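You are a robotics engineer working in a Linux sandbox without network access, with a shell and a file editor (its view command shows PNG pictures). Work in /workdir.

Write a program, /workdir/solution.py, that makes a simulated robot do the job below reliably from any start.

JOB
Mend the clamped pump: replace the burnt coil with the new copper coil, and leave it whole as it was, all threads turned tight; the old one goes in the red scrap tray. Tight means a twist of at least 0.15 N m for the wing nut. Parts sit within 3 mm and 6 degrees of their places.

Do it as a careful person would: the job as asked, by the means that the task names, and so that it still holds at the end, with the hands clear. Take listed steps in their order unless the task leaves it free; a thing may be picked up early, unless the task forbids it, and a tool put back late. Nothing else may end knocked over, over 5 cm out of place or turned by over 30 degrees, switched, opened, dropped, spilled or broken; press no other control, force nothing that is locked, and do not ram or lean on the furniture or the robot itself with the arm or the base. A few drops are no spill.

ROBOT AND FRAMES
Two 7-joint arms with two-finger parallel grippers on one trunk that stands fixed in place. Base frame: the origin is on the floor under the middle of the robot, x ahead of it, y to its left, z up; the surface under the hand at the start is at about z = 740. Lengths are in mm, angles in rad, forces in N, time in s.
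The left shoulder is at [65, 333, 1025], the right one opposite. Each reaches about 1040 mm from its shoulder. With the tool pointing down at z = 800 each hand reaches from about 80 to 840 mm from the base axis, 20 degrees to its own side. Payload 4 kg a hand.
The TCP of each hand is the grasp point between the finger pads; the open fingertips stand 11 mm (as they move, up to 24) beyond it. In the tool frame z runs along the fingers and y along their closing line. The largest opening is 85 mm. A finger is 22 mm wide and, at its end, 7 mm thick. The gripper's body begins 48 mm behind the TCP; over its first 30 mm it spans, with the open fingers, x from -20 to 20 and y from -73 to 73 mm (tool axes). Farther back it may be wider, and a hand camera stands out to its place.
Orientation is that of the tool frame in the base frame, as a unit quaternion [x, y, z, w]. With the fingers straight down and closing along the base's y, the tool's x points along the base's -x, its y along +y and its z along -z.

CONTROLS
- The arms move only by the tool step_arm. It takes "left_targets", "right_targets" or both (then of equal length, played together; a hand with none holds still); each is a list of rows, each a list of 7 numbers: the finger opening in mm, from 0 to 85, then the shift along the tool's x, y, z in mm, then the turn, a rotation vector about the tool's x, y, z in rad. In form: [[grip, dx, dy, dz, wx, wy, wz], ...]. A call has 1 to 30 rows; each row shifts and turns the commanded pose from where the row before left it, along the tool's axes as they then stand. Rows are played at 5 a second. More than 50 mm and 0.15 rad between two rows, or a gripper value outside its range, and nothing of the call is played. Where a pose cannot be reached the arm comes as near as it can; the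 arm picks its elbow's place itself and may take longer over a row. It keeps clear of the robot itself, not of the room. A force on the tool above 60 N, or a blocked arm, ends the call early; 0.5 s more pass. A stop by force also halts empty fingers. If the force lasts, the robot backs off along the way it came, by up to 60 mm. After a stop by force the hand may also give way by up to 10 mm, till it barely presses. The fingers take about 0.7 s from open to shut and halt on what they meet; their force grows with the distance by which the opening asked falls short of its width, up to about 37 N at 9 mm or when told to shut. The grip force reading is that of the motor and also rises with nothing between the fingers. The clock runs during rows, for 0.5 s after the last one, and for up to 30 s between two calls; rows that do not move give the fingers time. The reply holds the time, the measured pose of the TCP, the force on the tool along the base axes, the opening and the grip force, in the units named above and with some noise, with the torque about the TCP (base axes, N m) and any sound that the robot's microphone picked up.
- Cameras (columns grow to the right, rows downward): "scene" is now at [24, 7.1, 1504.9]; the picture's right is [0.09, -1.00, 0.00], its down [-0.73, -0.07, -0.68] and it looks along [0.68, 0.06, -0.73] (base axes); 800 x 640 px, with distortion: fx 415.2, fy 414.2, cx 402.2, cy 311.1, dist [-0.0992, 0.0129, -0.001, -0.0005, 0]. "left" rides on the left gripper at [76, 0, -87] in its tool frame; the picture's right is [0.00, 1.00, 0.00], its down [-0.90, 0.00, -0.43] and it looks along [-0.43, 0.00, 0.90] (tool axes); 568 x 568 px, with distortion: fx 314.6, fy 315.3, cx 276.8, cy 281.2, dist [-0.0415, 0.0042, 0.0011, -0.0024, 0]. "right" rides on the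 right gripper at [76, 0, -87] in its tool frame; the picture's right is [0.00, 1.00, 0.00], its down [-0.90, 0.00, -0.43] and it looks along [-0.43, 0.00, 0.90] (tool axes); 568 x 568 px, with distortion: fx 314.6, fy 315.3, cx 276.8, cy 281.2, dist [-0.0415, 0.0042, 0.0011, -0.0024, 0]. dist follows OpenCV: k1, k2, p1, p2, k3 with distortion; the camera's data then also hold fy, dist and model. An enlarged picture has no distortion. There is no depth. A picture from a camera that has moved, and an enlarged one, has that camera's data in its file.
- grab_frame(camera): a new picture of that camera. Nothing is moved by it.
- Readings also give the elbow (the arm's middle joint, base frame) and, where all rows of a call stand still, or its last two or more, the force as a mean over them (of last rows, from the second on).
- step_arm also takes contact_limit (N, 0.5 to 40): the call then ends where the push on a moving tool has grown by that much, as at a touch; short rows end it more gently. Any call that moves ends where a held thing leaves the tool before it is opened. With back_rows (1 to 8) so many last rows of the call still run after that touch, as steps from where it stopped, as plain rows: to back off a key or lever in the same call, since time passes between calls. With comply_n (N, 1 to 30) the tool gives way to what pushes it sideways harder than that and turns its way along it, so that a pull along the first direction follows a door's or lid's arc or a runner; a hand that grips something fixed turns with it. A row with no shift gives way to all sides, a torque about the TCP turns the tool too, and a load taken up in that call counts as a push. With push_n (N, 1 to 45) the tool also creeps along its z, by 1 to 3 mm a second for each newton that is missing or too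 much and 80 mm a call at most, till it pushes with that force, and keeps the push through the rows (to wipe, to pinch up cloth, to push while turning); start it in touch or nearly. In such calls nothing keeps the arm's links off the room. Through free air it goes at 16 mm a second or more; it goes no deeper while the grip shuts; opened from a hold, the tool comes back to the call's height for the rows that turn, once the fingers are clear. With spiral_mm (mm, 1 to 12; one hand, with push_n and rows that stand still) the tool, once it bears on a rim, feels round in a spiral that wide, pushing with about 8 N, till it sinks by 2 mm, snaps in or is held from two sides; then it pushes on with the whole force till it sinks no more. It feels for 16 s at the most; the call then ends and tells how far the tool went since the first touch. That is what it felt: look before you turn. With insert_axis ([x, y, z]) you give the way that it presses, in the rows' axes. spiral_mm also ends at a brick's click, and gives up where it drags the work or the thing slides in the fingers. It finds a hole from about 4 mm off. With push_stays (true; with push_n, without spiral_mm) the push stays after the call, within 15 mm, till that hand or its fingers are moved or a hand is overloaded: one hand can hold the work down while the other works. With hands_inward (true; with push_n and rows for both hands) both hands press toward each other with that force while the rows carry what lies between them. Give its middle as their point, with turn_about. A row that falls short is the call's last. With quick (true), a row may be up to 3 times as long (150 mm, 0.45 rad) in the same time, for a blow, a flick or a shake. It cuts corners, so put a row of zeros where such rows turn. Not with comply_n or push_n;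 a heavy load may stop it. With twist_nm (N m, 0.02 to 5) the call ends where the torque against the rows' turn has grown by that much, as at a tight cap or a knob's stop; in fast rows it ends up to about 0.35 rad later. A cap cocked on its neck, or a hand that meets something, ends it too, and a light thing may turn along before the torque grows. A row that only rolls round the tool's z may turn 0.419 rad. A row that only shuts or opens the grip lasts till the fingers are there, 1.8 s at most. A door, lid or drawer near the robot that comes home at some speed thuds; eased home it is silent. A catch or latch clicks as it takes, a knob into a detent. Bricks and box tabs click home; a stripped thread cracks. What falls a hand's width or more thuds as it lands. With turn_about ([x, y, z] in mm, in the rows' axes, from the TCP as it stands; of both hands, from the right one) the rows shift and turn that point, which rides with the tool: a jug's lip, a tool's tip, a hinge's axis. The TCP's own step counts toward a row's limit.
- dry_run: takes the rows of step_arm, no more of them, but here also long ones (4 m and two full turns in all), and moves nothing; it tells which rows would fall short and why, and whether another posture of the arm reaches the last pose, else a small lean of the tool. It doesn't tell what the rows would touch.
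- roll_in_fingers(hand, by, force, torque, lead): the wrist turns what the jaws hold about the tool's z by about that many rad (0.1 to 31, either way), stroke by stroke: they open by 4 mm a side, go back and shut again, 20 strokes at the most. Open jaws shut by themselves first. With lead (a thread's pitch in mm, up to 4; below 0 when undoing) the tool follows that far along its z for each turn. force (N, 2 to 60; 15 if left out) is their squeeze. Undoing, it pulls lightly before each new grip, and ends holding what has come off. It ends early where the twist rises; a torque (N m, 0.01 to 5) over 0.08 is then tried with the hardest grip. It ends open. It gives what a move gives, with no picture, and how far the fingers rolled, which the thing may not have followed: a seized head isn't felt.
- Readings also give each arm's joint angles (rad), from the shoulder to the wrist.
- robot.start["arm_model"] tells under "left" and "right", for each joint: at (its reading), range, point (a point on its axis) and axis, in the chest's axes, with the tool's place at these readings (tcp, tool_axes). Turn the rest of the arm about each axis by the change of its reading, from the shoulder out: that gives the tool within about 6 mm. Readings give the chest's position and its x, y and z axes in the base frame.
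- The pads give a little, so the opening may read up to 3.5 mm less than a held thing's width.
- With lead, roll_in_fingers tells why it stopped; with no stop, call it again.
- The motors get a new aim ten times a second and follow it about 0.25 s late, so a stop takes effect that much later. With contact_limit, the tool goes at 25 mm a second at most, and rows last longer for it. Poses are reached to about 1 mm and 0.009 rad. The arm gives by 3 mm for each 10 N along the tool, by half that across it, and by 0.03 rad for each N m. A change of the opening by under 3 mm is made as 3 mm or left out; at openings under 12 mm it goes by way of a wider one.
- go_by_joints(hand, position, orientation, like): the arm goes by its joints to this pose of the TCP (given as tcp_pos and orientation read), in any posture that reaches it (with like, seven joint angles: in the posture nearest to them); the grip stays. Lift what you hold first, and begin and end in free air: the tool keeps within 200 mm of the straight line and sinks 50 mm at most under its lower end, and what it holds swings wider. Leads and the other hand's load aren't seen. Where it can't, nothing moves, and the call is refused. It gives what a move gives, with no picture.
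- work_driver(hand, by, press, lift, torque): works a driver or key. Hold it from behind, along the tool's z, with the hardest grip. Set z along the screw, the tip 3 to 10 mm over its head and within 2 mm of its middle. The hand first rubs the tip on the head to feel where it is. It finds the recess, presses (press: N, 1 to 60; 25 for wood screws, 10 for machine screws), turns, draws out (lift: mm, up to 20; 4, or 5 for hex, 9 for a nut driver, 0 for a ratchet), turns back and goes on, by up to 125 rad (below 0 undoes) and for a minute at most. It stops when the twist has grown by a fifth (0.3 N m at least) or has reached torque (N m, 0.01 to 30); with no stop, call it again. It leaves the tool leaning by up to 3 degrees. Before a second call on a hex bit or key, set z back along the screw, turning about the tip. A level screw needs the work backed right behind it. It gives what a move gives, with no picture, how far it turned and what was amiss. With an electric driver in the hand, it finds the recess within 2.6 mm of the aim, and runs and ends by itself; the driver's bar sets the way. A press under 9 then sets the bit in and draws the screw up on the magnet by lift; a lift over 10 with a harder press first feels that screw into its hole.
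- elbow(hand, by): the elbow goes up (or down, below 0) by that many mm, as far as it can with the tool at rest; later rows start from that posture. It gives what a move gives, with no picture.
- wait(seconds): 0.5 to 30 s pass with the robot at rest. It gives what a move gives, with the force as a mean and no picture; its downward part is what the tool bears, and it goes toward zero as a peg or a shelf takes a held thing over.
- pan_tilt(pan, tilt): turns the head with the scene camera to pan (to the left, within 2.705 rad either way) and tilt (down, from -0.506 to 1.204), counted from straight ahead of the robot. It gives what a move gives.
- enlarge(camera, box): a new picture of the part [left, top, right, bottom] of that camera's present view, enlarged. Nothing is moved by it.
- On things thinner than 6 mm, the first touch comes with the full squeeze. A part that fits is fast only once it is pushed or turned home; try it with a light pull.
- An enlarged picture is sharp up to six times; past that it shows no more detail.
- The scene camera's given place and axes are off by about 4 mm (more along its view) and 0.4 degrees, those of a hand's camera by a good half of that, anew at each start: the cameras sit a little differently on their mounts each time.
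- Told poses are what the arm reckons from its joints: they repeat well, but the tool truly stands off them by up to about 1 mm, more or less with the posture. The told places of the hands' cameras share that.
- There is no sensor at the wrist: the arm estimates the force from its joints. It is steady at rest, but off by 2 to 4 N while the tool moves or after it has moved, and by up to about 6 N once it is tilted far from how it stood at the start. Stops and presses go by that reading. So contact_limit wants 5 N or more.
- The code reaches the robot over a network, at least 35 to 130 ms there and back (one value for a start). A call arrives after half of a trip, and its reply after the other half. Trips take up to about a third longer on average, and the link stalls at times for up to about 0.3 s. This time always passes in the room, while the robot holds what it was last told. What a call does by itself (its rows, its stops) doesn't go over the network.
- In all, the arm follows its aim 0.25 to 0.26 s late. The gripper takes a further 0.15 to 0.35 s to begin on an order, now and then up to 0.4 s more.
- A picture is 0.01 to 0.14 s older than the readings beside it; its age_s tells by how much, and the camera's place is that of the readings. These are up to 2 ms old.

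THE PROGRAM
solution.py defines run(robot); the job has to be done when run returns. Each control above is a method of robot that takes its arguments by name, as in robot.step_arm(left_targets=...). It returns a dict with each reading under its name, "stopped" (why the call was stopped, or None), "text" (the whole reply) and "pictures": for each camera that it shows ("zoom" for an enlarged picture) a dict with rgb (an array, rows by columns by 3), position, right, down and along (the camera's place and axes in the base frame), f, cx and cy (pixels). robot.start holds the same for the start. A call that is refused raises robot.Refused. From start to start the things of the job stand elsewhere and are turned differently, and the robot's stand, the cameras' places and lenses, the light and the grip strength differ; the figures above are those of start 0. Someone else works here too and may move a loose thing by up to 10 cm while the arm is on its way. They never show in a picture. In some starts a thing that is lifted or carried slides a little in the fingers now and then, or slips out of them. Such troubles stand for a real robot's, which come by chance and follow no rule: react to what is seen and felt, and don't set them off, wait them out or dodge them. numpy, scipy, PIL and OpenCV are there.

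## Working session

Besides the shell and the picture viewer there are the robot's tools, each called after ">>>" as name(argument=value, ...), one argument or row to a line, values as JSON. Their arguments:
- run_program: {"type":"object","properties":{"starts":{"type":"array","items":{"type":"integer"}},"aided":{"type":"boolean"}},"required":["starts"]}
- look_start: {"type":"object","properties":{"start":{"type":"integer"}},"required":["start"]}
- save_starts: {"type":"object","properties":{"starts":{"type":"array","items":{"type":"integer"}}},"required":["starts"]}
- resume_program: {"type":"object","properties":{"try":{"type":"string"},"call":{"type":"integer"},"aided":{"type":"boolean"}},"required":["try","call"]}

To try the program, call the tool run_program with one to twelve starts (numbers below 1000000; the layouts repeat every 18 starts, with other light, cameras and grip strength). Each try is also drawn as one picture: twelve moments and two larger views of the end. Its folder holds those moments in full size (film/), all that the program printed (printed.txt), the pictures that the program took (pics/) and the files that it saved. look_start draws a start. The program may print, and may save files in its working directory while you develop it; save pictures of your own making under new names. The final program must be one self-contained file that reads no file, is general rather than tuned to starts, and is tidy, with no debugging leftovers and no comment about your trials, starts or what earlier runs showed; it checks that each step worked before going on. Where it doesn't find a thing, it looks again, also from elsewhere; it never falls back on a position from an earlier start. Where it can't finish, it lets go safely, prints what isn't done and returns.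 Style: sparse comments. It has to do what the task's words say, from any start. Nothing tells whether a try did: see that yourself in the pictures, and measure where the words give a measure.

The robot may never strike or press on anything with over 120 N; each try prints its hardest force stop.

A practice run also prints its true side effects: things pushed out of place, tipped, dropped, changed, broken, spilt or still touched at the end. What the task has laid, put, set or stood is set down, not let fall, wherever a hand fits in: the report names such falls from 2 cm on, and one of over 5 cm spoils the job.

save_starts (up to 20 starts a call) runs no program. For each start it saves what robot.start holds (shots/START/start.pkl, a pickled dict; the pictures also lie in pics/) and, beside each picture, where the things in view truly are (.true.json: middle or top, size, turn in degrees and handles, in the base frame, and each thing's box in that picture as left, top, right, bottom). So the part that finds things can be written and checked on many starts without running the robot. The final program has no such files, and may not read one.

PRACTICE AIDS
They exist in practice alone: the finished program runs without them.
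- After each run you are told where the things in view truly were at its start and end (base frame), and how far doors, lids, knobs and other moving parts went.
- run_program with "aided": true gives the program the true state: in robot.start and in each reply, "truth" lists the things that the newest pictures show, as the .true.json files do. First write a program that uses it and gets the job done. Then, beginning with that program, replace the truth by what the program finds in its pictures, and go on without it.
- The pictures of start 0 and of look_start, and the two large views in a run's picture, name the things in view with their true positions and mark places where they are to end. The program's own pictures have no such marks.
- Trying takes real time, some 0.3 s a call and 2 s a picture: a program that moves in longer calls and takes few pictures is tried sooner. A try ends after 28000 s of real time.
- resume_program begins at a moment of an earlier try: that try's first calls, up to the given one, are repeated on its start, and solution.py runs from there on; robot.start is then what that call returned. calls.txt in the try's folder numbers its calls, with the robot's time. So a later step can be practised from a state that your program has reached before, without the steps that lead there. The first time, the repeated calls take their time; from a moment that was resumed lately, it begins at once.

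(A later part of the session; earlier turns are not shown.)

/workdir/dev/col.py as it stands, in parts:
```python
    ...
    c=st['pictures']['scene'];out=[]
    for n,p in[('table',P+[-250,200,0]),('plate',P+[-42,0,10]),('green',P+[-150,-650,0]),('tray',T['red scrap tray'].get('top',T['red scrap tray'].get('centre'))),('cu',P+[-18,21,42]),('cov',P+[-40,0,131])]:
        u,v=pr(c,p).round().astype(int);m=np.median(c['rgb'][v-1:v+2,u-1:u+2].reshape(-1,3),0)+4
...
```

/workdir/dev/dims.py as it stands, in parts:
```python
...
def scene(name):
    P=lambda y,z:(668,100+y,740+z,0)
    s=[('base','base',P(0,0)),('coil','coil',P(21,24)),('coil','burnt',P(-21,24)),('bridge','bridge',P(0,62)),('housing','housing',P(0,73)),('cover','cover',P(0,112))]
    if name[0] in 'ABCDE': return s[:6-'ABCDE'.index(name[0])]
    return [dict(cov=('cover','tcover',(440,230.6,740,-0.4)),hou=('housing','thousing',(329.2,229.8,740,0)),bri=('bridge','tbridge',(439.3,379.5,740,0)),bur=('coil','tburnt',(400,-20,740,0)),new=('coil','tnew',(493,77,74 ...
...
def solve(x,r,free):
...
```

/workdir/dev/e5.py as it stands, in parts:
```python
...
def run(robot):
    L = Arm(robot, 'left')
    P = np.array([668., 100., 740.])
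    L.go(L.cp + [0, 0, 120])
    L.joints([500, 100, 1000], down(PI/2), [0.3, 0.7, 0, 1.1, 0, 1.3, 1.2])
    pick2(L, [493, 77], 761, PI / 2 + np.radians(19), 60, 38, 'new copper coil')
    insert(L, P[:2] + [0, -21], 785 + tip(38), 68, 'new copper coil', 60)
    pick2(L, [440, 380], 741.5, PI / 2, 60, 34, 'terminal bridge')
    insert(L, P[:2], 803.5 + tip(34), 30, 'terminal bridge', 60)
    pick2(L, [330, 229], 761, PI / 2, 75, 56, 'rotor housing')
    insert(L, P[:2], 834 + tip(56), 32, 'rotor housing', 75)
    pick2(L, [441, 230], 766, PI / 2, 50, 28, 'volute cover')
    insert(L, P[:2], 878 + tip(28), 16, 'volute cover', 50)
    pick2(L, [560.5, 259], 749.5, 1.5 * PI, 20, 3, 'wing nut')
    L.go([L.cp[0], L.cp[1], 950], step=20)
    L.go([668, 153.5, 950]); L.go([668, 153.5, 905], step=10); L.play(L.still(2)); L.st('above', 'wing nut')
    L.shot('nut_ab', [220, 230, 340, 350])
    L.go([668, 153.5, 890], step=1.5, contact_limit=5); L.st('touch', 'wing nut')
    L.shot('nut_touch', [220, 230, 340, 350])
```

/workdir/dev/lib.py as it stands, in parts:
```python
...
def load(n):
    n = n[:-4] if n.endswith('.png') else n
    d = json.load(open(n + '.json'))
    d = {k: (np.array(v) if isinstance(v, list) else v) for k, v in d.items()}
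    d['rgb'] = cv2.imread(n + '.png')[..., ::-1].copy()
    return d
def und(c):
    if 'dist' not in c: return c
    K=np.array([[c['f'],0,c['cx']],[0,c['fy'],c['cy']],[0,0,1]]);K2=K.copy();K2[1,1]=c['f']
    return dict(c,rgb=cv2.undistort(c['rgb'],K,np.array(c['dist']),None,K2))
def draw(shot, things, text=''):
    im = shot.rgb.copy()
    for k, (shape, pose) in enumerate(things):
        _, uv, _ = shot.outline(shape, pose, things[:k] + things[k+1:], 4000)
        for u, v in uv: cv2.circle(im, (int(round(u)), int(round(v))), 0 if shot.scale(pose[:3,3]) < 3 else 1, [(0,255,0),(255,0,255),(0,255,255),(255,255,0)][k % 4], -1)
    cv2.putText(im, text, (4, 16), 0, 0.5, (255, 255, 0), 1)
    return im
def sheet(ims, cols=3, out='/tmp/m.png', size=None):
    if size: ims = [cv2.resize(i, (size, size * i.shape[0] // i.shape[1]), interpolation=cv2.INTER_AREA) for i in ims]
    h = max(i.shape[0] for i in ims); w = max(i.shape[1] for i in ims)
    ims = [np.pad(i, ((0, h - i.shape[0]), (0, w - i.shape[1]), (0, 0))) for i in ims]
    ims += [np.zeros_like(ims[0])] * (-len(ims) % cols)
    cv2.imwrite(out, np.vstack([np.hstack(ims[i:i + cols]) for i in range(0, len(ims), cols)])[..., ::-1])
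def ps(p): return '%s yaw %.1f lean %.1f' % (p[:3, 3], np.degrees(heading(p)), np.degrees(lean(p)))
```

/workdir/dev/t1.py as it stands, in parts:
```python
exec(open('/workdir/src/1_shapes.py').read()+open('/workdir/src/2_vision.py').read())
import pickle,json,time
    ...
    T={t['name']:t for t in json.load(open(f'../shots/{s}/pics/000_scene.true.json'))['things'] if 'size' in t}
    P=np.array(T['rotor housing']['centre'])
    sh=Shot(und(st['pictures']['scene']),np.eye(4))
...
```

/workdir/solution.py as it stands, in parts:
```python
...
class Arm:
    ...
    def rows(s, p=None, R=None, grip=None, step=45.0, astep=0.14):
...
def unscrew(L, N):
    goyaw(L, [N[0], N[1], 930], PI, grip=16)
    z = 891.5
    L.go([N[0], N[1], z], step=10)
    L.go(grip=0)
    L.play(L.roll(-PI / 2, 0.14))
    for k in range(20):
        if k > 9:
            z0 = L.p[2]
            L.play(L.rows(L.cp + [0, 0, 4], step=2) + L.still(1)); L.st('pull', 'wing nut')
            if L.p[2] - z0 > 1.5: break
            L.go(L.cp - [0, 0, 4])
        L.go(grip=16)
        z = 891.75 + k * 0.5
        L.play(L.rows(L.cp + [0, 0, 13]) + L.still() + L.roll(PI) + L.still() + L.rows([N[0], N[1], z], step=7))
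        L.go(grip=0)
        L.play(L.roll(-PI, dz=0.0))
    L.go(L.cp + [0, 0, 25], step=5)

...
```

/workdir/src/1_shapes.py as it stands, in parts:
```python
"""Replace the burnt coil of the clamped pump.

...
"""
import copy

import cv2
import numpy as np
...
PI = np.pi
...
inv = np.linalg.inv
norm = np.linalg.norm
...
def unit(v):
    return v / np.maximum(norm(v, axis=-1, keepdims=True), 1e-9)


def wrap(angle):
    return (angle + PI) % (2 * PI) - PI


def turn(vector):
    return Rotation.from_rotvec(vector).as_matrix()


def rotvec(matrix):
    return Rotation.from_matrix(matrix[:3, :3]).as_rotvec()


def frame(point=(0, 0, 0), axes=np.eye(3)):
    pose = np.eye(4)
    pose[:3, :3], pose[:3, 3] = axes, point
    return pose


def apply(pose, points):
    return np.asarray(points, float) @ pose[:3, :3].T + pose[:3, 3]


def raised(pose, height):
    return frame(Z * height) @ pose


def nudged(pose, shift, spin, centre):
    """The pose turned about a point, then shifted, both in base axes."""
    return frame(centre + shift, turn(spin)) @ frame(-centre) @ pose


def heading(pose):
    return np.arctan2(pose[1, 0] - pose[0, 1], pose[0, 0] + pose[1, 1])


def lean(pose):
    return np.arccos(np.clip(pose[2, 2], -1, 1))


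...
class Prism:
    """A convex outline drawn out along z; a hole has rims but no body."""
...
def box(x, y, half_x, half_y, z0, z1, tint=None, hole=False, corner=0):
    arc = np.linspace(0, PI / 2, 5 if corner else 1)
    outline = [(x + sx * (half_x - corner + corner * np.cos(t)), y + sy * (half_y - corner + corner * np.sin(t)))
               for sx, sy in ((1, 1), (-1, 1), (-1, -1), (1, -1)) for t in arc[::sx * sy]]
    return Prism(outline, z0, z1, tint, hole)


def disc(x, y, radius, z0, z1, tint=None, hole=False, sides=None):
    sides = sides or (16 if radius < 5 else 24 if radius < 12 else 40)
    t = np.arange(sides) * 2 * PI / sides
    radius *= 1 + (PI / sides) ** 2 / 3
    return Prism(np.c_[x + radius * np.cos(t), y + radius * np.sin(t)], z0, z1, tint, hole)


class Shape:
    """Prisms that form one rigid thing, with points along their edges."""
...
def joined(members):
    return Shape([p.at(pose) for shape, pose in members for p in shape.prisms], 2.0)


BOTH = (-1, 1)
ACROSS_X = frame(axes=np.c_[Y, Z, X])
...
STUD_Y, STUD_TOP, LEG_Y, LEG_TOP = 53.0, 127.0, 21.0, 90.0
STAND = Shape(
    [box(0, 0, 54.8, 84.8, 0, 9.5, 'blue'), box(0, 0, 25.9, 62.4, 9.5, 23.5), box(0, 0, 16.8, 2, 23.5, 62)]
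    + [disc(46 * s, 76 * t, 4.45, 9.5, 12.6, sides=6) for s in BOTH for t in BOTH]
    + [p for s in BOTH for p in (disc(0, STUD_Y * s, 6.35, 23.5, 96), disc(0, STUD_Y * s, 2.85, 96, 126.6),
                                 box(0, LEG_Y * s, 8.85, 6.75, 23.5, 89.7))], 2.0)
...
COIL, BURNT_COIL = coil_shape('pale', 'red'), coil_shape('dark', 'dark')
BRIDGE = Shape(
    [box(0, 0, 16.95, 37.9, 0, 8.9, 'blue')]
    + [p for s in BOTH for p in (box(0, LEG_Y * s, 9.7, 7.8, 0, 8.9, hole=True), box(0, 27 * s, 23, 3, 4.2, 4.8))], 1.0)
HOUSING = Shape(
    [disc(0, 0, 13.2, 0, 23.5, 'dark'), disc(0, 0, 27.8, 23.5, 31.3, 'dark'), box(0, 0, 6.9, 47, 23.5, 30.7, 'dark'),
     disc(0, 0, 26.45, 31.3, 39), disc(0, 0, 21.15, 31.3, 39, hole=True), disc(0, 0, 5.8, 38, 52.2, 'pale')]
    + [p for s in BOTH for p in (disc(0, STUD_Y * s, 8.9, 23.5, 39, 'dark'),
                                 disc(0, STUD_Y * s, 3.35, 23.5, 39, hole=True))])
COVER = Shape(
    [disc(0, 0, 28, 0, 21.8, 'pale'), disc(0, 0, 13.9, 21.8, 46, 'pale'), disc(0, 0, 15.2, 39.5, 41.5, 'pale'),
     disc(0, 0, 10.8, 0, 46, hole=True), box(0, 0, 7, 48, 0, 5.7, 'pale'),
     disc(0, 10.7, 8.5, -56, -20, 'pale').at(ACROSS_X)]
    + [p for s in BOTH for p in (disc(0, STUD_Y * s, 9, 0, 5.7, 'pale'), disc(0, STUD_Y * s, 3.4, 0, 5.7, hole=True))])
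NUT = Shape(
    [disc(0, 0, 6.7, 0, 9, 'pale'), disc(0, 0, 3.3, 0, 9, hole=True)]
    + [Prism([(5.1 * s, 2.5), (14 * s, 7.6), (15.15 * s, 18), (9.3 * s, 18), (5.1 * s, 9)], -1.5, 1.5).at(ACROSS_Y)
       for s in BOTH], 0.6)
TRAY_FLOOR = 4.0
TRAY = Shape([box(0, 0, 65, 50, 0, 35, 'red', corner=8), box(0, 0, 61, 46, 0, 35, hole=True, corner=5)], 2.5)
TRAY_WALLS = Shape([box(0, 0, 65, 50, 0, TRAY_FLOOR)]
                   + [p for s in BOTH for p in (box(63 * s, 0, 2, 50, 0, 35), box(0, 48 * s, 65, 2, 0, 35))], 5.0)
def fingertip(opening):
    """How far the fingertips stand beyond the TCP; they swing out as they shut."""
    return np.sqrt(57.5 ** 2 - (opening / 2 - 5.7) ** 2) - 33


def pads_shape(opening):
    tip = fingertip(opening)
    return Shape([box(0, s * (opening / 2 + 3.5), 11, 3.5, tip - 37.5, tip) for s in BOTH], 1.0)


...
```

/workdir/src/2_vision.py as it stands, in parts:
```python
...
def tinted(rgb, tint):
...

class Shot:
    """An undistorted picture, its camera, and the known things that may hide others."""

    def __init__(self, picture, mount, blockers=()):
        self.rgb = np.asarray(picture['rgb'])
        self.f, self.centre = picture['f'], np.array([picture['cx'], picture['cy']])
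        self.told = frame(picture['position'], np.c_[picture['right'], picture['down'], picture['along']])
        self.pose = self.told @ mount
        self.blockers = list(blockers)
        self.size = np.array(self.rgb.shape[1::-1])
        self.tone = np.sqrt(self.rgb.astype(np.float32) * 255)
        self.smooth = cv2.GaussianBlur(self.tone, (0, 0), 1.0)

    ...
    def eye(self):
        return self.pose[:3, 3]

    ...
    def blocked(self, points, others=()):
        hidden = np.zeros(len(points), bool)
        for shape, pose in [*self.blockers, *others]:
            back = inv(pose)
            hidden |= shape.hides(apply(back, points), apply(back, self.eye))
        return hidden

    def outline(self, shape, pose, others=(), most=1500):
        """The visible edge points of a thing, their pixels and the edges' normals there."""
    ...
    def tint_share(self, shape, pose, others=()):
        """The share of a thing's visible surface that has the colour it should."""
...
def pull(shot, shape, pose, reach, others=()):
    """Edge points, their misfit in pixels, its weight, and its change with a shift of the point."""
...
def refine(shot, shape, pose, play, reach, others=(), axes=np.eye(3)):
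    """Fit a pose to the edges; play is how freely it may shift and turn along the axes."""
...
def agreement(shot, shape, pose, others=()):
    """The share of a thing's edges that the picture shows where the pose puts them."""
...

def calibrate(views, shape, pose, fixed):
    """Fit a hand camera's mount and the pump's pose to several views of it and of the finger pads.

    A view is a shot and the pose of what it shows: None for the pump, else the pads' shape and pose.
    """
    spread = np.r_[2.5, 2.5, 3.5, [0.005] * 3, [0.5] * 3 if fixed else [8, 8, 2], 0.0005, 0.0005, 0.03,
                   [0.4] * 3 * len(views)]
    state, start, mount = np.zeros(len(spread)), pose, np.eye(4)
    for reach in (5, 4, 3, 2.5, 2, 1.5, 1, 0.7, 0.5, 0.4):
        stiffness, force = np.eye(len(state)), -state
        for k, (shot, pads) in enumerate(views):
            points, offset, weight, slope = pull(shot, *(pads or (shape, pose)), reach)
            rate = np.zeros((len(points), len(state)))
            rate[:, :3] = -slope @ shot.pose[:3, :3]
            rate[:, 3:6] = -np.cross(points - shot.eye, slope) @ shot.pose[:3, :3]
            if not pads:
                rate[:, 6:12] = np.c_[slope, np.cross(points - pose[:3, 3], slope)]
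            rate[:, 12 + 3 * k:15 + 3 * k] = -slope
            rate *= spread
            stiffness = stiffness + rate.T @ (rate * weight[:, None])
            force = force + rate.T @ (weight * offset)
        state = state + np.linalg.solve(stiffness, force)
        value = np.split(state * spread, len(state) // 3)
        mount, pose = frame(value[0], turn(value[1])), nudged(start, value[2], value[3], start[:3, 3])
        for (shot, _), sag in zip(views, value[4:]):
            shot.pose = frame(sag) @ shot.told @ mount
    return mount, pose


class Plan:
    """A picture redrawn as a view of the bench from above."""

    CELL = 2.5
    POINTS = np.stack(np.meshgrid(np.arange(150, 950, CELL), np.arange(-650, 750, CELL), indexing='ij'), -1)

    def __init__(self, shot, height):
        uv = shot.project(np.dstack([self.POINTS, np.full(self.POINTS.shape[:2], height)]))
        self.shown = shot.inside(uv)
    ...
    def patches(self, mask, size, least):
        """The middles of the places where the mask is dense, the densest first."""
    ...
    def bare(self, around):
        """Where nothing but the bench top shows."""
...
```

View /tmp/m.png

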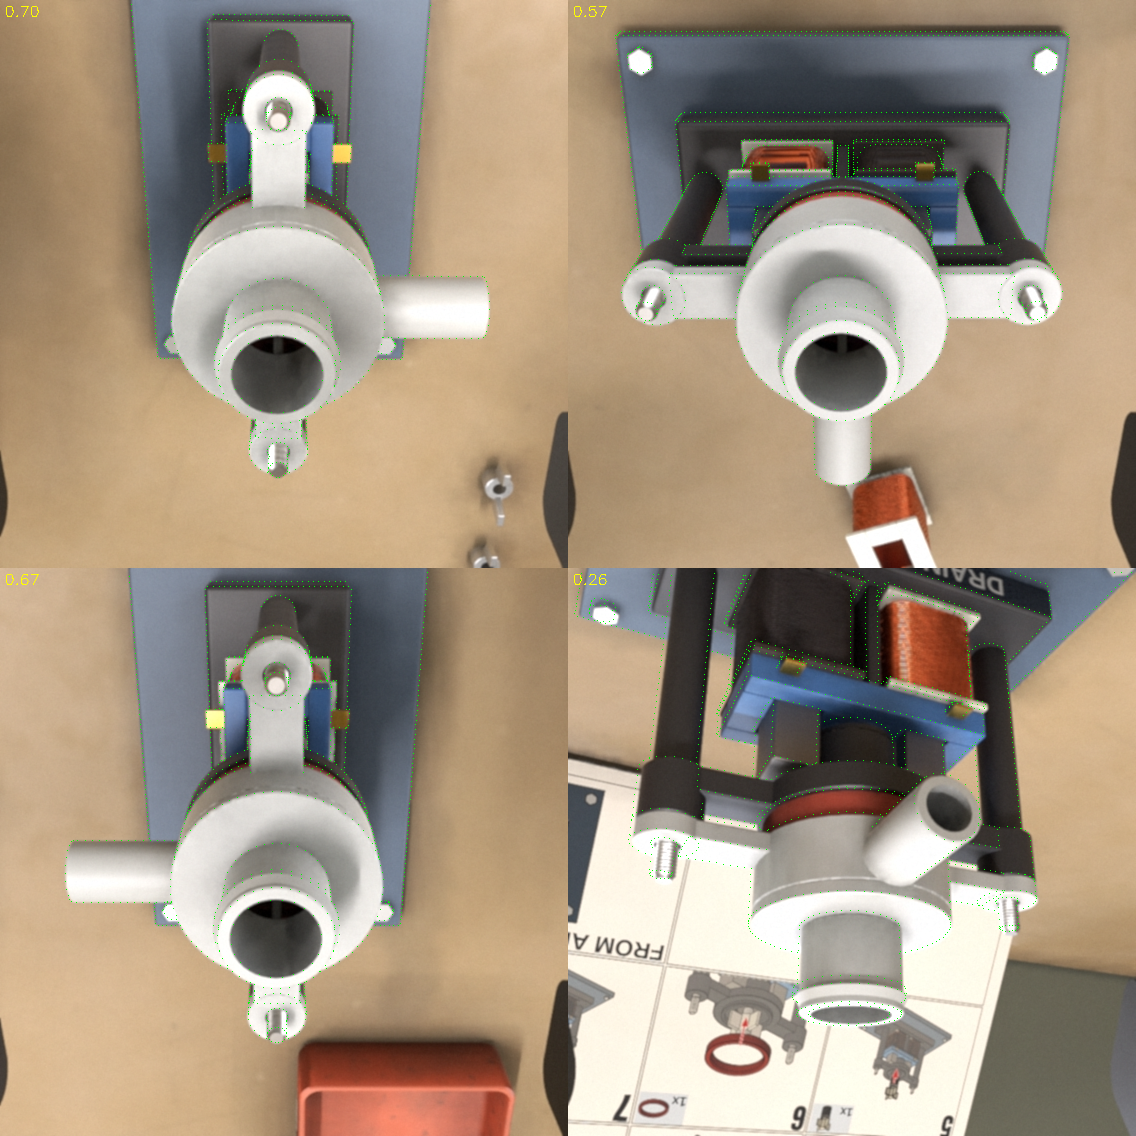

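```bash
cd /workdir; cat > dev/t3.py <<'EOF'
exec(open('/workdir/dev/lib.py').read())
R='/workdir/runs/005_start9/'
seats=[(COIL,frame([0,21,24])),(BURNT_COIL,frame([0,-21,24])),(BRIDGE,frame([0,0,62])),(HOUSING,frame([0,0,73])),(COVER,frame([0,0,112]))]
whole=joined([(STAND,np.eye(4))]+seats)
CAM=frame([76,0,-87],np.c_[[0,1,0],[-.902,0,-.431],[-.431,0,.902]])
def zoom(c,x0,y0,w,k):
    c=und(c);M=np.array([[k,0,-x0*k+(k-1)/2],[0,k,-y0*k+(k-1)/2]],float)
    return dict(c,rgb=cv2.warpAffine(c['rgb'],M,(w*k,w*k),flags=cv2.INTER_CUBIC),f=c['f']*k,cx=(c['cx']-x0)*k+(k-1)/2,cy=(c['cy']-y0)*k+(k-1)/2)
views=[(Shot(load(R+n),np.eye(4)),None) for n in ['A0','A1','A2','A3']]
p=frame([667,100.6,738.5])
mount,p=calibrate(views,whole,p,False);print(ps(p),mount[:3,3],rotvec(mount)*1000,[agreement(s,whole,p) for s,_ in views])
pv=[]
for n,w in [('/workdir/runs/002_start9/b',85.1),(R+'vol_pre',49.9),(R+'rot_pre',75.2),(R+'ter_pre',60.5)]:
    sh=Shot(zoom(load(n),127,200,300,2),np.eye(4));tool=sh.told@inv(CAM)
    pv.append((sh,(pads_shape(w),tool)))
    sh.pose=sh.told@mount
ims=[draw(sh,[pd]) for sh,pd in pv]
views=[(Shot(load(R+n),np.eye(4)),None) for n in ['A0','A1','A2','A3']]
for sh,_ in pv: sh.pose=sh.told
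mount,p=calibrate(views+pv,whole,frame([667,100.6,738.5]),False);print(ps(p),mount[:3,3],rotvec(mount)*1000,[agreement(s,whole,p) for s,_ in views])
sheet(ims,2)
st=pickle.load(open('/workdir/shots/0/start.pkl','rb'));print(list(st.keys()))
EOF
python3 dev/t3.py
```

```text
[667.09 100.6  739.56] yaw 0.1 lean 0.0 [ 0.45 -0.99 -2.69] [-1.3   2.68 -5.03] [np.float32(0.7092818), np.float32(0.7431257), np.float32(0.69559443), np.float32(0.66649073)]
[667.04 100.61 739.85] yaw 0.0 lean 0.0 [ 0.77 -0.4  -2.64] [-0.09  1.81 -4.32] [np.float32(0.7155547), np.float32(0.7367949), np.float32(0.6847017), np.float32(0.6597702)]
['stopped', 'text', 'time_s', 'left_tcp_pos', 'left_orientation', 'left_ft_force', 'left_moment', 'left_grip_width', 'left_finger_force', 'left_joint angles', 'left_elbow', 'right_tcp_pos', 'right_orientation', 'right_ft_force', 'right_moment', 'right_grip_width', 'right_finger_force', 'right_joint angles', 'right_elbow', 'chest position', 'chest axes', 'head pan, tilt', 'pictures', 'arm_model']
```

View /tmp/m.png

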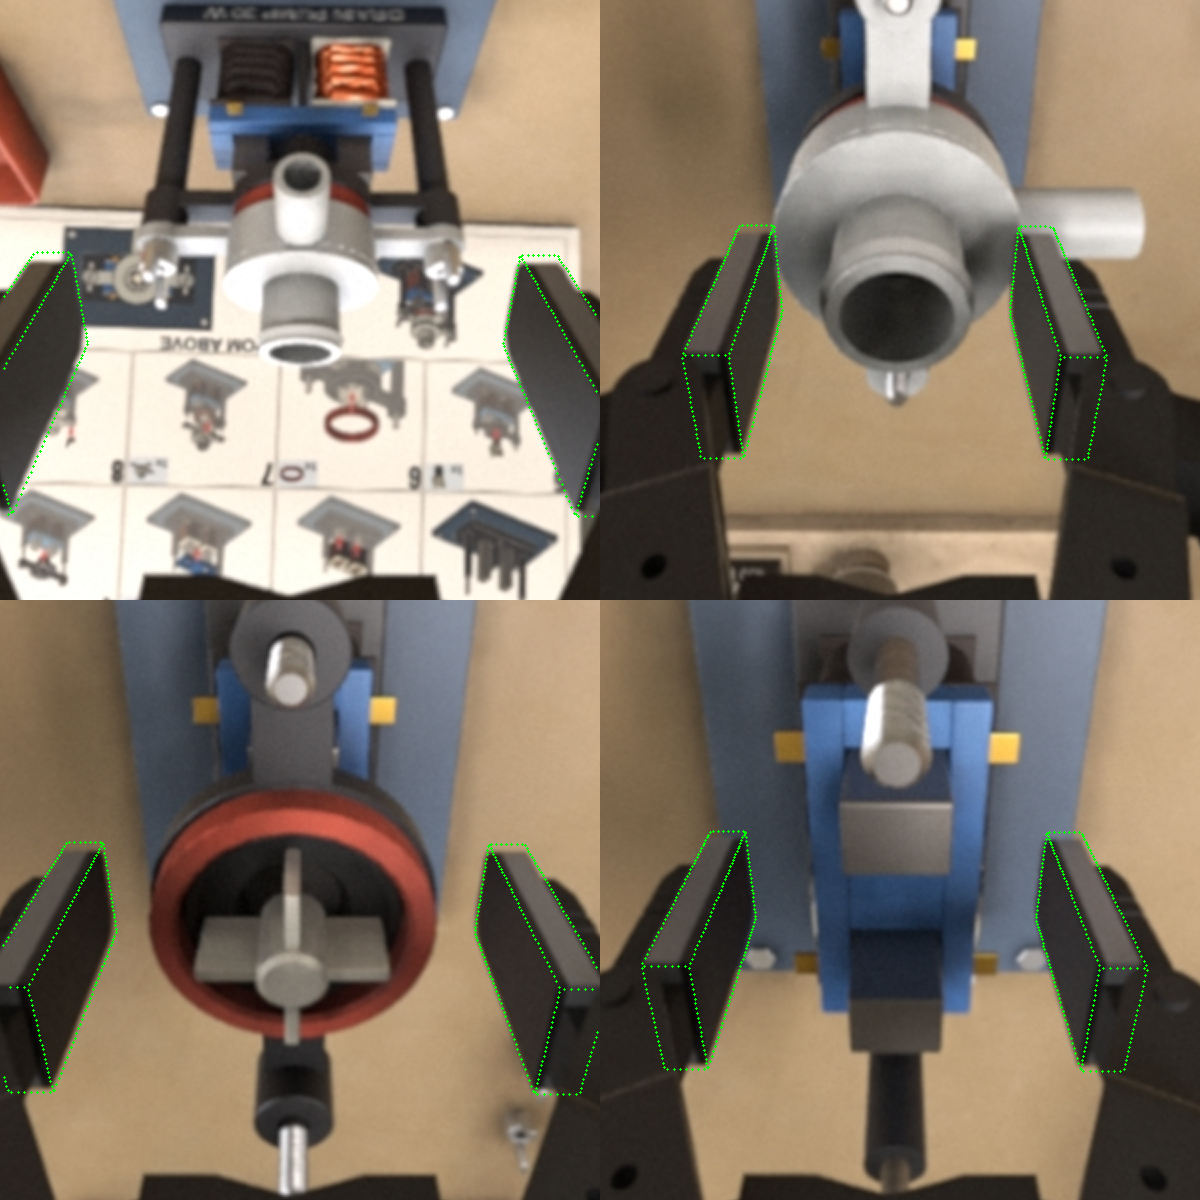

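```bash
cd /workdir; python3 - <<'EOF'
import re
s=open('src/2_vision.py').read()
a=s.index('def calibrate('); b=s.index('class Plan:')
s=s[:a]+'''def calibrate(shots, shape, pose):
    """Fit a hand camera's mount and a thing's pose to several shots of the thing."""
    spread = np.r_[2.5, 2.5, 3.5, [0.005] * 3, 8, 8, 3, 0.0005, 0.0005, 0.03, [0.4] * 3 * len(shots)]
    state, start, mount = np.zeros(len(spread)), pose, np.eye(4)
    for reach in (5, 4, 3, 3, 2.5, 2, 1.5, 1.5, 1, 1, 0.7, 0.5, 0.4):
        stiffness, force = np.eye(len(state)), -state
        for k, shot in enumerate(shots):
            points, offset, weight, slope = pull(shot, shape, pose, reach)
            rate = np.zeros((len(points), len(state)))
            rate[:, :3] = -slope @ shot.pose[:3, :3]
            rate[:, 3:6] = -np.cross(points - shot.eye, slope) @ shot.pose[:3, :3]
            rate[:, 6:12] = np.c_[slope, np.cross(points - pose[:3, 3], slope)]
            rate[:, 12 + 3 * k:15 + 3 * k] = -slope
            rate *= spread
            stiffness = stiffness + rate.T @ (rate * weight[:, None])
            force = force + rate.T @ (weight * offset)
        state = state + np.linalg.solve(stiffness, force)
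        value = np.split(state * spread, len(state) // 3)
        mount, pose = frame(value[0], turn(value[1])), nudged(start, value[2], value[3], start[:3, 3])
        for shot, sag in zip(shots, value[4:]):
            shot.pose = frame(sag) @ shot.told @ mount
    return mount, pose


'''+s[b:]
s=s.replace('''        self.told = frame(picture['position'], np.c_[picture['right'], picture['down'], picture['along']])
''','''        self.told = camera_pose(picture)
''')
s=s.replace('''class Shot:
''','''def camera_pose(picture):
    return frame(picture['position'], np.c_[picture['right'], picture['down'], picture['along']])


class Shot:
''')
s+='''

class Camera:
    """One of the robot's cameras; its mount is the error of the place that it is told to have."""

    def __init__(self, robot, name):
        picture = robot.start['pictures'][name]
        self.robot, self.name = robot, name
        self.f, self.centre = picture['f'], np.array([picture['cx'], picture['cy']])
        self.size = np.array(np.shape(picture['rgb'])[1::-1])
        self.pose, self.mount = camera_pose(picture), np.eye(4)

    def shot(self, point=None, radius=None, blockers=()):
        """The whole view, or the part of it around a point."""
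        corner, size = np.zeros(2), self.size
        if point is not None:
            local = apply(inv(self.pose @ self.mount), point)
            scale = self.f / max(local[2], 30)
            size = np.full(2, np.clip(2 * radius * scale, self.size.min() / 6, self.size.min()))
            corner = np.clip(self.centre + scale * local[:2] - size / 2, 0, self.size - size)
        reply = self.robot.enlarge(camera=self.name, box=[int(v) for v in (*corner, *(corner + size))])
        shot = Shot(reply['pictures']['zoom'], self.mount, blockers)
        self.pose = shot.told
        return shot
'''
open('src/2_vision.py','w').write(s)
s=open('src/1_shapes.py').read()
a=s.index('def pads_shape'); 
s=s[:a]+'''@functools.lru_cache(None)
def hand_shape(opening):
    """The gripper with its camera and the wrist, in the tool frame."""
    tip, half = fingertip(opening), opening / 2
    prisms = [box(0, 0, 20, 37, -100, -48), disc(0, 0, 42, -140, -78, sides=16), disc(0, 0, 48, -300, -140, sides=16),
              box(80, 0, 22, 20, -120, -76), box(50, 0, 25, 48, -185, -140)]
    for s in BOTH:
        finger = [(half + 7, tip - 8), (half + 12, tip - 12), (half + 18, tip - 40), (half + 31, tip - 55),
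                  (half + 31, tip - 68), (half + 1, tip - 55), (half + 1, tip - 37)]
        link = [(half + 1, tip - 42), (half + 12, tip - 42), (half + 31, -80), (7, -80)]
        prisms += [box(0, s * (half + 3.5), 11, 3.5, tip - 37.5, tip),
                   Prism(np.array(finger) * [s, 1], -13.5, 13.5).at(ACROSS_X),
                   Prism(np.array(link) * [s, 1], -20, 20).at(ACROSS_X)]
    return Shape(prisms, 5.0)
'''
s=s.replace('import copy\n','import copy\nimport functools\n')
s=s.replace('''def heading(pose):''','''def spun(pose, angle, axis=Z):
    return nudged(pose, 0, axis * angle, pose[:3, 3])


def apart(a, b):
    """The level distance of two poses."""
    return norm(a[:2, 3] - b[:2, 3])


def angle_about(axis, a, b):
    return np.arctan2(axis @ np.cross(a, b), a @ b)


def downward(yaw, pitch=0.0):
    """Tool axes with the fingers down; at no yaw they close along y."""
    return turn(Z * yaw) @ turn(Y * pitch) @ np.diag([-1.0, 1.0, -1.0])


def heading(pose):''')
open('src/1_shapes.py','w').write(s)
EOF
cat > src/3_arm.py <<'EOF'


# -------------------------------------------------------------------- arms

UPPER_ARM, FOREARM, WRIST, REACH = 420.8, 314.3, 309.5, 730.0
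HAND_CAMERA = frame((76, 0, -87), np.c_[Y, (-0.902, 0, -0.431), (-0.431, 0, 0.902)])
STILL = [np.zeros(6)]


class Failure(Exception):
    """The job can't go on."""


class Mishap(Exception):
    """A step went wrong in a way that another attempt may mend."""


class Arm:
    def __init__(self, robot, side):
        self.robot, self.side, self.sign = robot, side, 1 if side == 'left' else -1
        base = robot.start['arm_model'][side]['point'][0]
        self.shoulder = np.array(robot.start['chest position']) + [base[0], base[1], 0]
        self.camera, self.calibrated = Camera(robot, side), False
        self.opening, self.load, self.resting = 85.0, None, False
        self.read(robot.start)

    def read(self, reply):
        axes = Rotation.from_quat(reply[self.side + '_orientation']).as_matrix()
        self.pose = frame(reply[self.side + '_tcp_pos'], axes)
        self.camera.pose = self.pose @ HAND_CAMERA
        self.width, self.moment = reply[self.side + '_grip_width'], np.array(reply[self.side + '_moment'])
        self.joints = np.array(reply[self.side + '_joint angles'])
        if self.load:
            self.load.pose = self.pose @ self.load.in_hand
            if self.width < 0.5 * self.load.grip.width:
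                part, self.load = self.load, None
                part.place = None
                raise Mishap(f'the {part.name} slipped out of the fingers')

    def body(self):
        return hand_shape(round(min(self.width, 85))), self.pose

    def wrist(self, pose):
        return pose[:3, 3] - WRIST * pose[:3, 2] - self.shoulder

    def bearing(self, pose):
        return np.arctan2(*self.wrist(pose)[1::-1])

    def posture(self, pose):
        """The joint angles for a pose with the elbow up, or None where there are none."""
        wrist, bearing, tool = self.wrist(pose), self.bearing(pose), pose[:3, 2]
        span = norm(wrist)
        if not 290 < span < REACH:
            return None
        bend = np.arccos((span ** 2 - UPPER_ARM ** 2 - FOREARM ** 2) / (2 * UPPER_ARM * FOREARM))
        lift = np.arccos(wrist[2] / span) - np.arctan2(FOREARM * np.sin(bend), UPPER_ARM + FOREARM * np.cos(bend))
        ahead, hinge = np.array([[np.cos(bearing), np.sin(bearing), 0], [-np.sin(bearing), np.cos(bearing), 0]])
        forearm = ahead * np.sin(lift + bend) + Z * np.cos(lift + bend)
        pivot = unit(np.cross(forearm, tool))
        swivel, nod = angle_about(forearm, hinge, pivot), np.arccos(forearm @ tool)
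        roll = angle_about(tool, pivot, -pose[:3, 1])
        if abs(swivel) > 1.7 or not 0.3 < nod < 1.97 or abs(roll) > 2.85:
            return None
        return np.array([-self.sign * bearing, lift, 0, bend, self.sign * swivel, nod, self.sign * roll])

    def within_reach(self, pose):
        """The pose, drawn level toward the shoulder as far as it has to be."""
        wrist = self.wrist(pose)
        excess = norm(wrist[:2]) - np.sqrt(max((REACH - 2) ** 2 - wrist[2] ** 2, 0))
        return frame(-max(excess, 0) * unit(wrist * [1, 1, 0])) @ pose

    def toward(self, pose, vector):
        """The pose shifted by as much of the vector as stays within reach."""
        for share in np.linspace(1, 0, 41):
            if norm(self.wrist(pose) + share * vector) < REACH:
                break
        return frame(share * vector) @ pose

    def play(self, rows, **options):
        """Play rows of shifts and turns; tells why they were cut short, if they were."""
        for i in range(0, len(rows), 30):
            targets = [[float(v) for v in (self.opening, *row)] for row in rows[i:i + 30]]
            reply = self.robot.step_arm(**{self.side + '_targets': targets}, **options)
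            self.read(reply)
            if reply['stopped']:
                return reply['stopped']
        return None

    def rows_to(self, target, step):
        """A straight way to a pose, turning round the way that the wrist allows."""
        axes, shift = self.pose[:3, :3], target[:3, 3] - self.pose[:3, 3]
        normal = np.cross(axes[:, 2], target[:3, 2])
        swing = unit(normal) * np.arctan2(norm(normal), axes[:, 2] @ target[:3, 2])
        roll = angle_about(target[:3, 2], turn(swing) @ axes[:, 0], target[:3, 0])
        joints = self.posture(target)
        if joints is not None:
            wanted = self.sign * (joints[6] - self.joints[6]) + self.bearing(self.pose) - self.bearing(target)
            roll = wanted + wrap(roll - wanted)
        count = int(max(1, np.ceil(norm(shift) / step), np.ceil((norm(swing) + abs(roll)) / 0.145)))
        way = [turn(swing * t) @ axes @ turn(Z * roll * t) for t in np.linspace(0, 1, count + 1)]
        return [np.r_[a.T @ shift / count, rotvec(a.T @ b)] for a, b in zip(way, way[1:])]

    def rows_by(self, vector, step):
        count = int(max(1, np.ceil(norm(vector) / step)))
        return [np.r_[vector @ self.pose[:3, :3] / count, 0, 0, 0]] * count

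    @staticmethod
    def rows_round(angle, step=0.4):
        count = int(max(1, np.ceil(abs(angle) / step)))
        return [np.r_[0, 0, 0, 0, 0, angle / count]] * count

    def error(self, target):
        """How far the tool is from a pose, counting a turn by what it does to a held part."""
        return norm(target[:3, 3] - self.pose[:3, 3]) + 30 * norm(rotvec(inv(self.pose) @ target))

    def move(self, target, step=40.0, **options):
        self.resting = False
        if self.play(self.rows_to(target, step), **options):
            raise Mishap(f'the {self.side} hand met something on its way')

    def settle(self, target, tolerance=0.7, **options):
        for _ in range(4):
            if self.error(target) > tolerance:
                self.move(target, 10.0, **options)
        if self.error(target) > 5:
            raise Mishap(f'the {self.side} hand fell short of its aim')

    def open_to(self, opening):
        if opening != self.opening:
            self.opening, self.load = opening, None
            self.play(STILL)

    def jump(self, target):
        """Go by the joints, high in free air, so that the elbow ends up."""
        joints = self.posture(target)
        self.resting = False
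        self.read(self.robot.go_by_joints(
            hand=self.side, position=target[:3, 3].tolist(), like=None if joints is None else joints.tolist(),
            orientation=Rotation.from_matrix(target[:3, :3]).as_quat().tolist()))

    def facing(self, point, roll):
        """The upright tool pose at a point with the wrist rolled so far from its middle."""
        return frame(point, downward(self.bearing(frame(point, downward(0))) + PI - roll))
EOF
cat > src/4_job.py <<'EOF'


# ------------------------------------------------------------------- parts

BENCH_LEVEL = 740.0
THREAD_PITCH, THREAD_TURNS, WING = 1.0, 6.1, 3.2
STROKE_END = 1.7
SEEN, ATTEMPTS = 0.4, 10
ON_BENCH = (4, 4, 0.2, 0.002, 0.002, 0.1)


class Grip:
    """A way to hold a part: the pads meet it at a height, and their tips reach on by depth."""

    def __init__(self, width, opening, height, depth, yaw, pitch=0.0):
        axes = downward(yaw, pitch)
        self.width, self.opening, self.point = width, opening, Z * height
        self.pose = frame(self.point - axes[:, 2] * (fingertip(width) - depth), axes)


class Part:
    """A loose thing. Its seat is in the pump's frame, and entry is how far above that it first meets the pump."""

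    def __init__(self, name, shape, tints, seat=None, entry=0.0, grips=(), turns=(0,), body=None):
        self.name, self.shape, self.body, self.tints = name, shape, body or shape, tints
        self.seat, self.entry, self.grips, self.turns = frame(seat or (0, 0, 0)), entry, grips, turns
        self.place = 'seat' if seat else None
        self.pose = self.in_hand = self.grip = None
        self.unscrewed = 0.0

    @property
    def middle(self):
        return apply(self.pose, self.shape.middle)


ALONG_X, ALONG_Y = (PI / 2, -PI / 2), (0.0, PI)
COIL_GRIPS = [Grip(width, width + 18, 19, 5, yaw, pitch) for width, yaws in ((38, ALONG_X), (34, ALONG_Y))
              for yaw in yaws for pitch in (0, -0.2, 0.2, -0.4, 0.4)]
NUT_GRIPS = [Grip(WING, 18, 14, 2.8, yaw) for yaw in ALONG_Y]
COVER_GRIPS = [Grip(28, 50, 34, 8, yaw) for yaw in ALONG_X + ALONG_Y]
HOUSING_GRIPS = [Grip(56, 75, 27, 9, yaw) for yaw in ALONG_X]
BRIDGE_GRIPS = [Grip(34, 56, 4.5, 3, yaw) for yaw in ALONG_X]


# --------------------------------------------------------------------- job

class Job:
    def __init__(self, robot):
        self.robot = robot
        self.arms = [Arm(robot, 'left'), Arm(robot, 'right')]
        self.scene = Camera(robot, 'scene')
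        self.nuts = [Part('wing nut', NUT, ['pale'], (0, STUD_Y * s, 118), 9, NUT_GRIPS, (0, PI)) for s in BOTH]
        self.cover = Part('cover', COVER, ['pale'], (0, 0, 112), 15, COVER_GRIPS)
        self.housing = Part('rotor housing', HOUSING, ['dark'], (0, 0, 73), 31, HOUSING_GRIPS)
        self.bridge = Part('terminal bridge', BRIDGE, ['blue'], (0, 0, 62), 28, BRIDGE_GRIPS)
        self.burnt = Part('burnt coil', BURNT_COIL, ['dark'], (0, -LEG_Y, 24), 66, COIL_GRIPS)
        self.sound = Part('sound coil', COIL, ['red'], (0, LEG_Y, 24))
        self.new = Part('new coil', COIL, ['red'], None, 66, COIL_GRIPS, (0, PI))
        self.tray = Part('scrap tray', TRAY, ['red'], body=TRAY_WALLS)
        self.parts = [*self.nuts, self.cover, self.housing, self.bridge, self.burnt, self.sound, self.new, self.tray]
        self.pump = self.bare = self.clutter = None
        self.level = BENCH_LEVEL
        self.assemblies = {}

    # ---- what is where

    def assembly(self, without=None):
        """The stand with the parts that sit on it, as one shape; the nuts are left out."""
        seated = [p for p in self.parts if p.place == 'seat' and p is not without and p not in self.nuts]
        key = tuple((p.name, p.seat[1, 3]) for p in seated)
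        if key not in self.assemblies:
            self.assemblies[key] = joined([(STAND, np.eye(4))] + [(p.shape, p.seat) for p in seated])
        return self.assemblies[key]

    def loose(self, without=None):
        return [(p.body, p.pose) for p in self.parts if p is not without and p.pose is not None
                and p.place is not None and (p.place != 'seat' or p in self.nuts)]

    def others(self, part=None):
        return self.loose(part) + ([] if self.pump is None else [(self.assembly(part), self.pump)])

    def set_pump(self, pose):
        self.pump = pose
        for part in self.parts:
            if part.place == 'seat' and part not in self.nuts:
                part.pose = pose @ part.seat

    def over_pump(self, pose):
        return (np.abs(apply(inv(self.pump), pose[:3, 3])[:2]) < (55, 85)).all()

    def shot(self, arm, point=None, radius=None):
        return arm.camera.shot(point, radius, [arm.body()])

    # ---- seeing

    def hunt(self, camera, blockers, part, around=None):
        """Look closely at the patches of a part's colour; its pose, where one of them is the part."""
        wide = camera.shot(blockers=blockers)
        height = self.level + part.shape.middle[2]
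        plan = Plan(wide, height)
        mask = np.any([tinted(plan.rgb, tint) for tint in part.tints], 0)
        points = np.c_[Plan.POINTS[mask], np.full(mask.sum(), height)]
        mask[mask] = ~wide.blocked(points, self.others(part))
        places = plan.patches(mask, 1.2 * part.shape.radius, 0.08)
        if around is not None:
            places.sort(key=lambda place: norm(place - around[:2]))
        step = max(1.5, part.shape.radius / 20)
        turns = np.arange(0, PI if part in (*self.nuts, self.new, self.burnt, self.tray) else 2 * PI,
                          2 * step / part.shape.radius)
        for place in places[:10]:
            shot = camera.shot(np.r_[place, height], 1.6 * part.shape.radius + 25, blockers)
            poses = [frame((*place, self.level), turn(Z * angle)) for angle in turns]
            shifts = grid(0.5 * part.shape.radius + 15, step)
            merit, pose = match(shot, part.shape, poses, shifts, step, ON_BENCH, self.others(part), keep=5)
            if merit > SEEN:
                return pose
        return None

    def vantages(self, around):
        """Bring a camera to one place after another from which the bench around a point shows."""
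        for offset in ((0, 0), (-120, 160), (-120, -160), (60, 220), (60, -220), (-220, 0), (-60, 380), (-60, -380)):
            point = np.array([around[0] + offset[0], around[1] + offset[1], self.level + 270])
            arm = min(self.arms, key=lambda a: norm(point - a.shoulder) - 60 * (not a.resting))
            if arm.load or not any(a.load for a in self.arms):
                self.bring(arm)
                self.travel(arm, arm.within_reach(arm.facing(point, 0.0 if offset == (0, 0) else 1.2 * arm.sign)))
                yield arm.camera, [arm.body()]

    def search(self, part):
        """Find a part that isn't where it was thought to be."""
        around = self.pump[:3, 3] if part.pose is None else part.pose[:3, 3]
        part.place = None
        for camera, blockers in self.vantages(around):
            pose = self.hunt(camera, blockers, part, around)
            if pose is not None:
                part.pose, part.place = pose, 'bench'
                return
        raise Failure(f'the {part.name} is nowhere to be seen')

    def find_pump(self):
        shape = self.assembly()
        plan = Plan(self.scene.shot(), self.level + 10)
        for place in plan.patches(tinted(plan.rgb, 'blue'), 130, 0.12)[:6]:
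            shot = self.scene.shot(np.r_[place, self.level + 60], 170)
            poses = [frame((*place, self.level), turn(Z * angle)) for angle in np.arange(0, 2 * PI, PI / 30)]
            merit, pose = match(shot, shape, poses, grid(65, 3.5), 3.5, (5, 5, 2, 0.003, 0.003, 0.1), keep=6)
            if merit > SEEN:
                return pose
        return None

    def survey(self):
        for arm in self.arms:
            self.rest(arm)
        pan, tilt = self.robot.start['head pan, tilt']
        for swing in (0, 0.5, -0.5, 1.0, -1.0):
            if swing:
                self.robot.pan_tilt(pan=pan + swing, tilt=tilt)
            pose = self.find_pump()
            if pose is not None:
                break
        else:
            raise Failure('the pump is nowhere to be seen')
        self.set_pump(pose)
        for part in (self.tray, self.new):
            part.pose = self.hunt(self.scene, [], part, self.pump[:3, 3])
            part.place = None if part.pose is None else 'bench'
        wide = self.scene.shot()
        plan = Plan(wide, self.level)
        self.bare = cv2.medianBlur(plan.bare(self.pump[:3, 3] - 150 * X).astype(np.uint8), 3)
        self.clutter = (self.bare == 0) & plan.shown & (norm(Plan.POINTS - self.pump[:2, 3], axis=2) < 550)
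        points = np.c_[Plan.POINTS[self.clutter], np.full(self.clutter.sum(), self.level)]
        self.clutter[self.clutter] = ~wide.blocked(points, self.others())
        for part in (self.tray, self.new):
            if part.place is None:
                self.search(part)

    def calibrate(self, arm):
        """Learn how the hand's camera sits from views of the pump from all sides."""
        arm.open_to(85.0)
        shape, shots = self.assembly(), []
        middle = apply(self.pump, 85 * Z)
        for roll, pitch in ((1.8, 0), (0, 0), (-1.8, 0), (-2.2, -0.5)):
            tool = arm.facing(middle, roll * arm.sign) @ frame(axes=turn(Y * pitch))
            camera = tool @ HAND_CAMERA
            tool = frame(middle - 250 * camera[:3, 2] - camera[:3, 3]) @ tool
            self.travel(arm, arm.within_reach(raised(tool, max(0, self.headroom(arm, tool)))))
            arm.play(STILL)
            shots.append(self.shot(arm, middle, 125))
            poses = [spun(self.pump, angle) for angle in (0, -0.05, 0.05)]
            merit, pose = match(shots[-1], shape, poses, grid(16, 2), 2, (4, 4, 3, 0.003, 0.003, 0.05), self.loose())
            if merit < 0.8 * SEEN:
                raise Mishap('the pump does not show as it should')
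            self.set_pump(pose)
        for shot in shots:
            shot.blockers += self.loose()
        arm.camera.mount, pose = calibrate(shots, shape, self.pump)
        self.set_pump(frame(pose[:3, 3], turn(Z * heading(pose))))
        self.level, arm.calibrated = pose[2, 3], True

    def refit_pump(self, arm, without=None):
        """The arm's error changes with its posture, so the pump is measured anew before work on it."""
        shot = self.shot(arm, apply(self.pump, 60 * Z), 115)
        shape = self.assembly(without)
        others = self.loose() + ([(without.shape, without.pose)] if without and without.place == 'seat' else [])
        pose = refine(shot, shape, self.pump, (1.5, 1.5, 0.05, 0, 0, 0.003), 2.5, others)
        if agreement(shot, shape, pose, others) > SEEN:
            self.set_pump(frame(np.r_[pose[:2, 3], self.level], pose[:3, :3]))

    def look(self, arm, part):
        """Measure a part from where the hand is; False where it isn't there."""
        turns, shifts, play = np.arange(-0.3, 0.31, 0.075), grid(15, 1.5), ON_BENCH
        if part.place == 'seat':
            self.refit_pump(arm, part)
            turns, shifts, play = [0], grid(3, 1), (1, 1, 0.5, 0.01, 0.01, 0.03)
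            if part in self.nuts:
                part.pose = raised(self.pump @ part.seat, THREAD_PITCH * part.unscrewed)
                turns, shifts, play = np.arange(0, PI, 0.08), grid(1, 1), (0.5, 0.5, 0.5, 0.005, 0.005, 0.1)
        elif part.place == 'bench':
            part.pose = raised(part.pose, self.level - apply(part.pose, part.shape.points)[:, 2].min())
        shot = self.shot(arm, part.middle, part.shape.radius + 18)
        merit, pose = match(shot, part.shape, [spun(part.pose, angle) for angle in turns], shifts,
                            1.0 if part.place == 'seat' else 1.5, play, self.others(part))
        if merit > SEEN:
            part.pose = pose
        return merit > SEEN

    def look_at_load(self, arm):
        """Measure how the part lies in the fingers; it may have slid."""
        part, axes = arm.load, arm.pose[:3, :3]
        shot = self.shot(arm, part.middle, part.shape.radius + 12)
        pivot = apply(part.pose, part.grip.point)
        poses = [nudged(part.pose, 0, axes[:, 1] * angle, pivot) for angle in np.arange(-0.3, 0.31, 0.05)]
        shifts = grid(10, 1, axes[:, 0], axes[:, 2])
        merit, pose = match(shot, part.shape, poses, shifts, 1.0, (1, 0.4, 1, 0.01, 0.03, 0.03), (), axes)
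        if merit > 0.8 * SEEN:
            part.pose, part.in_hand = pose, inv(arm.pose) @ pose
        return merit > 0.8 * SEEN

    # ---- getting about

    def headroom(self, arm, tool):
        """How far a tool pose has to be raised for the hand and its load to pass over the pump."""
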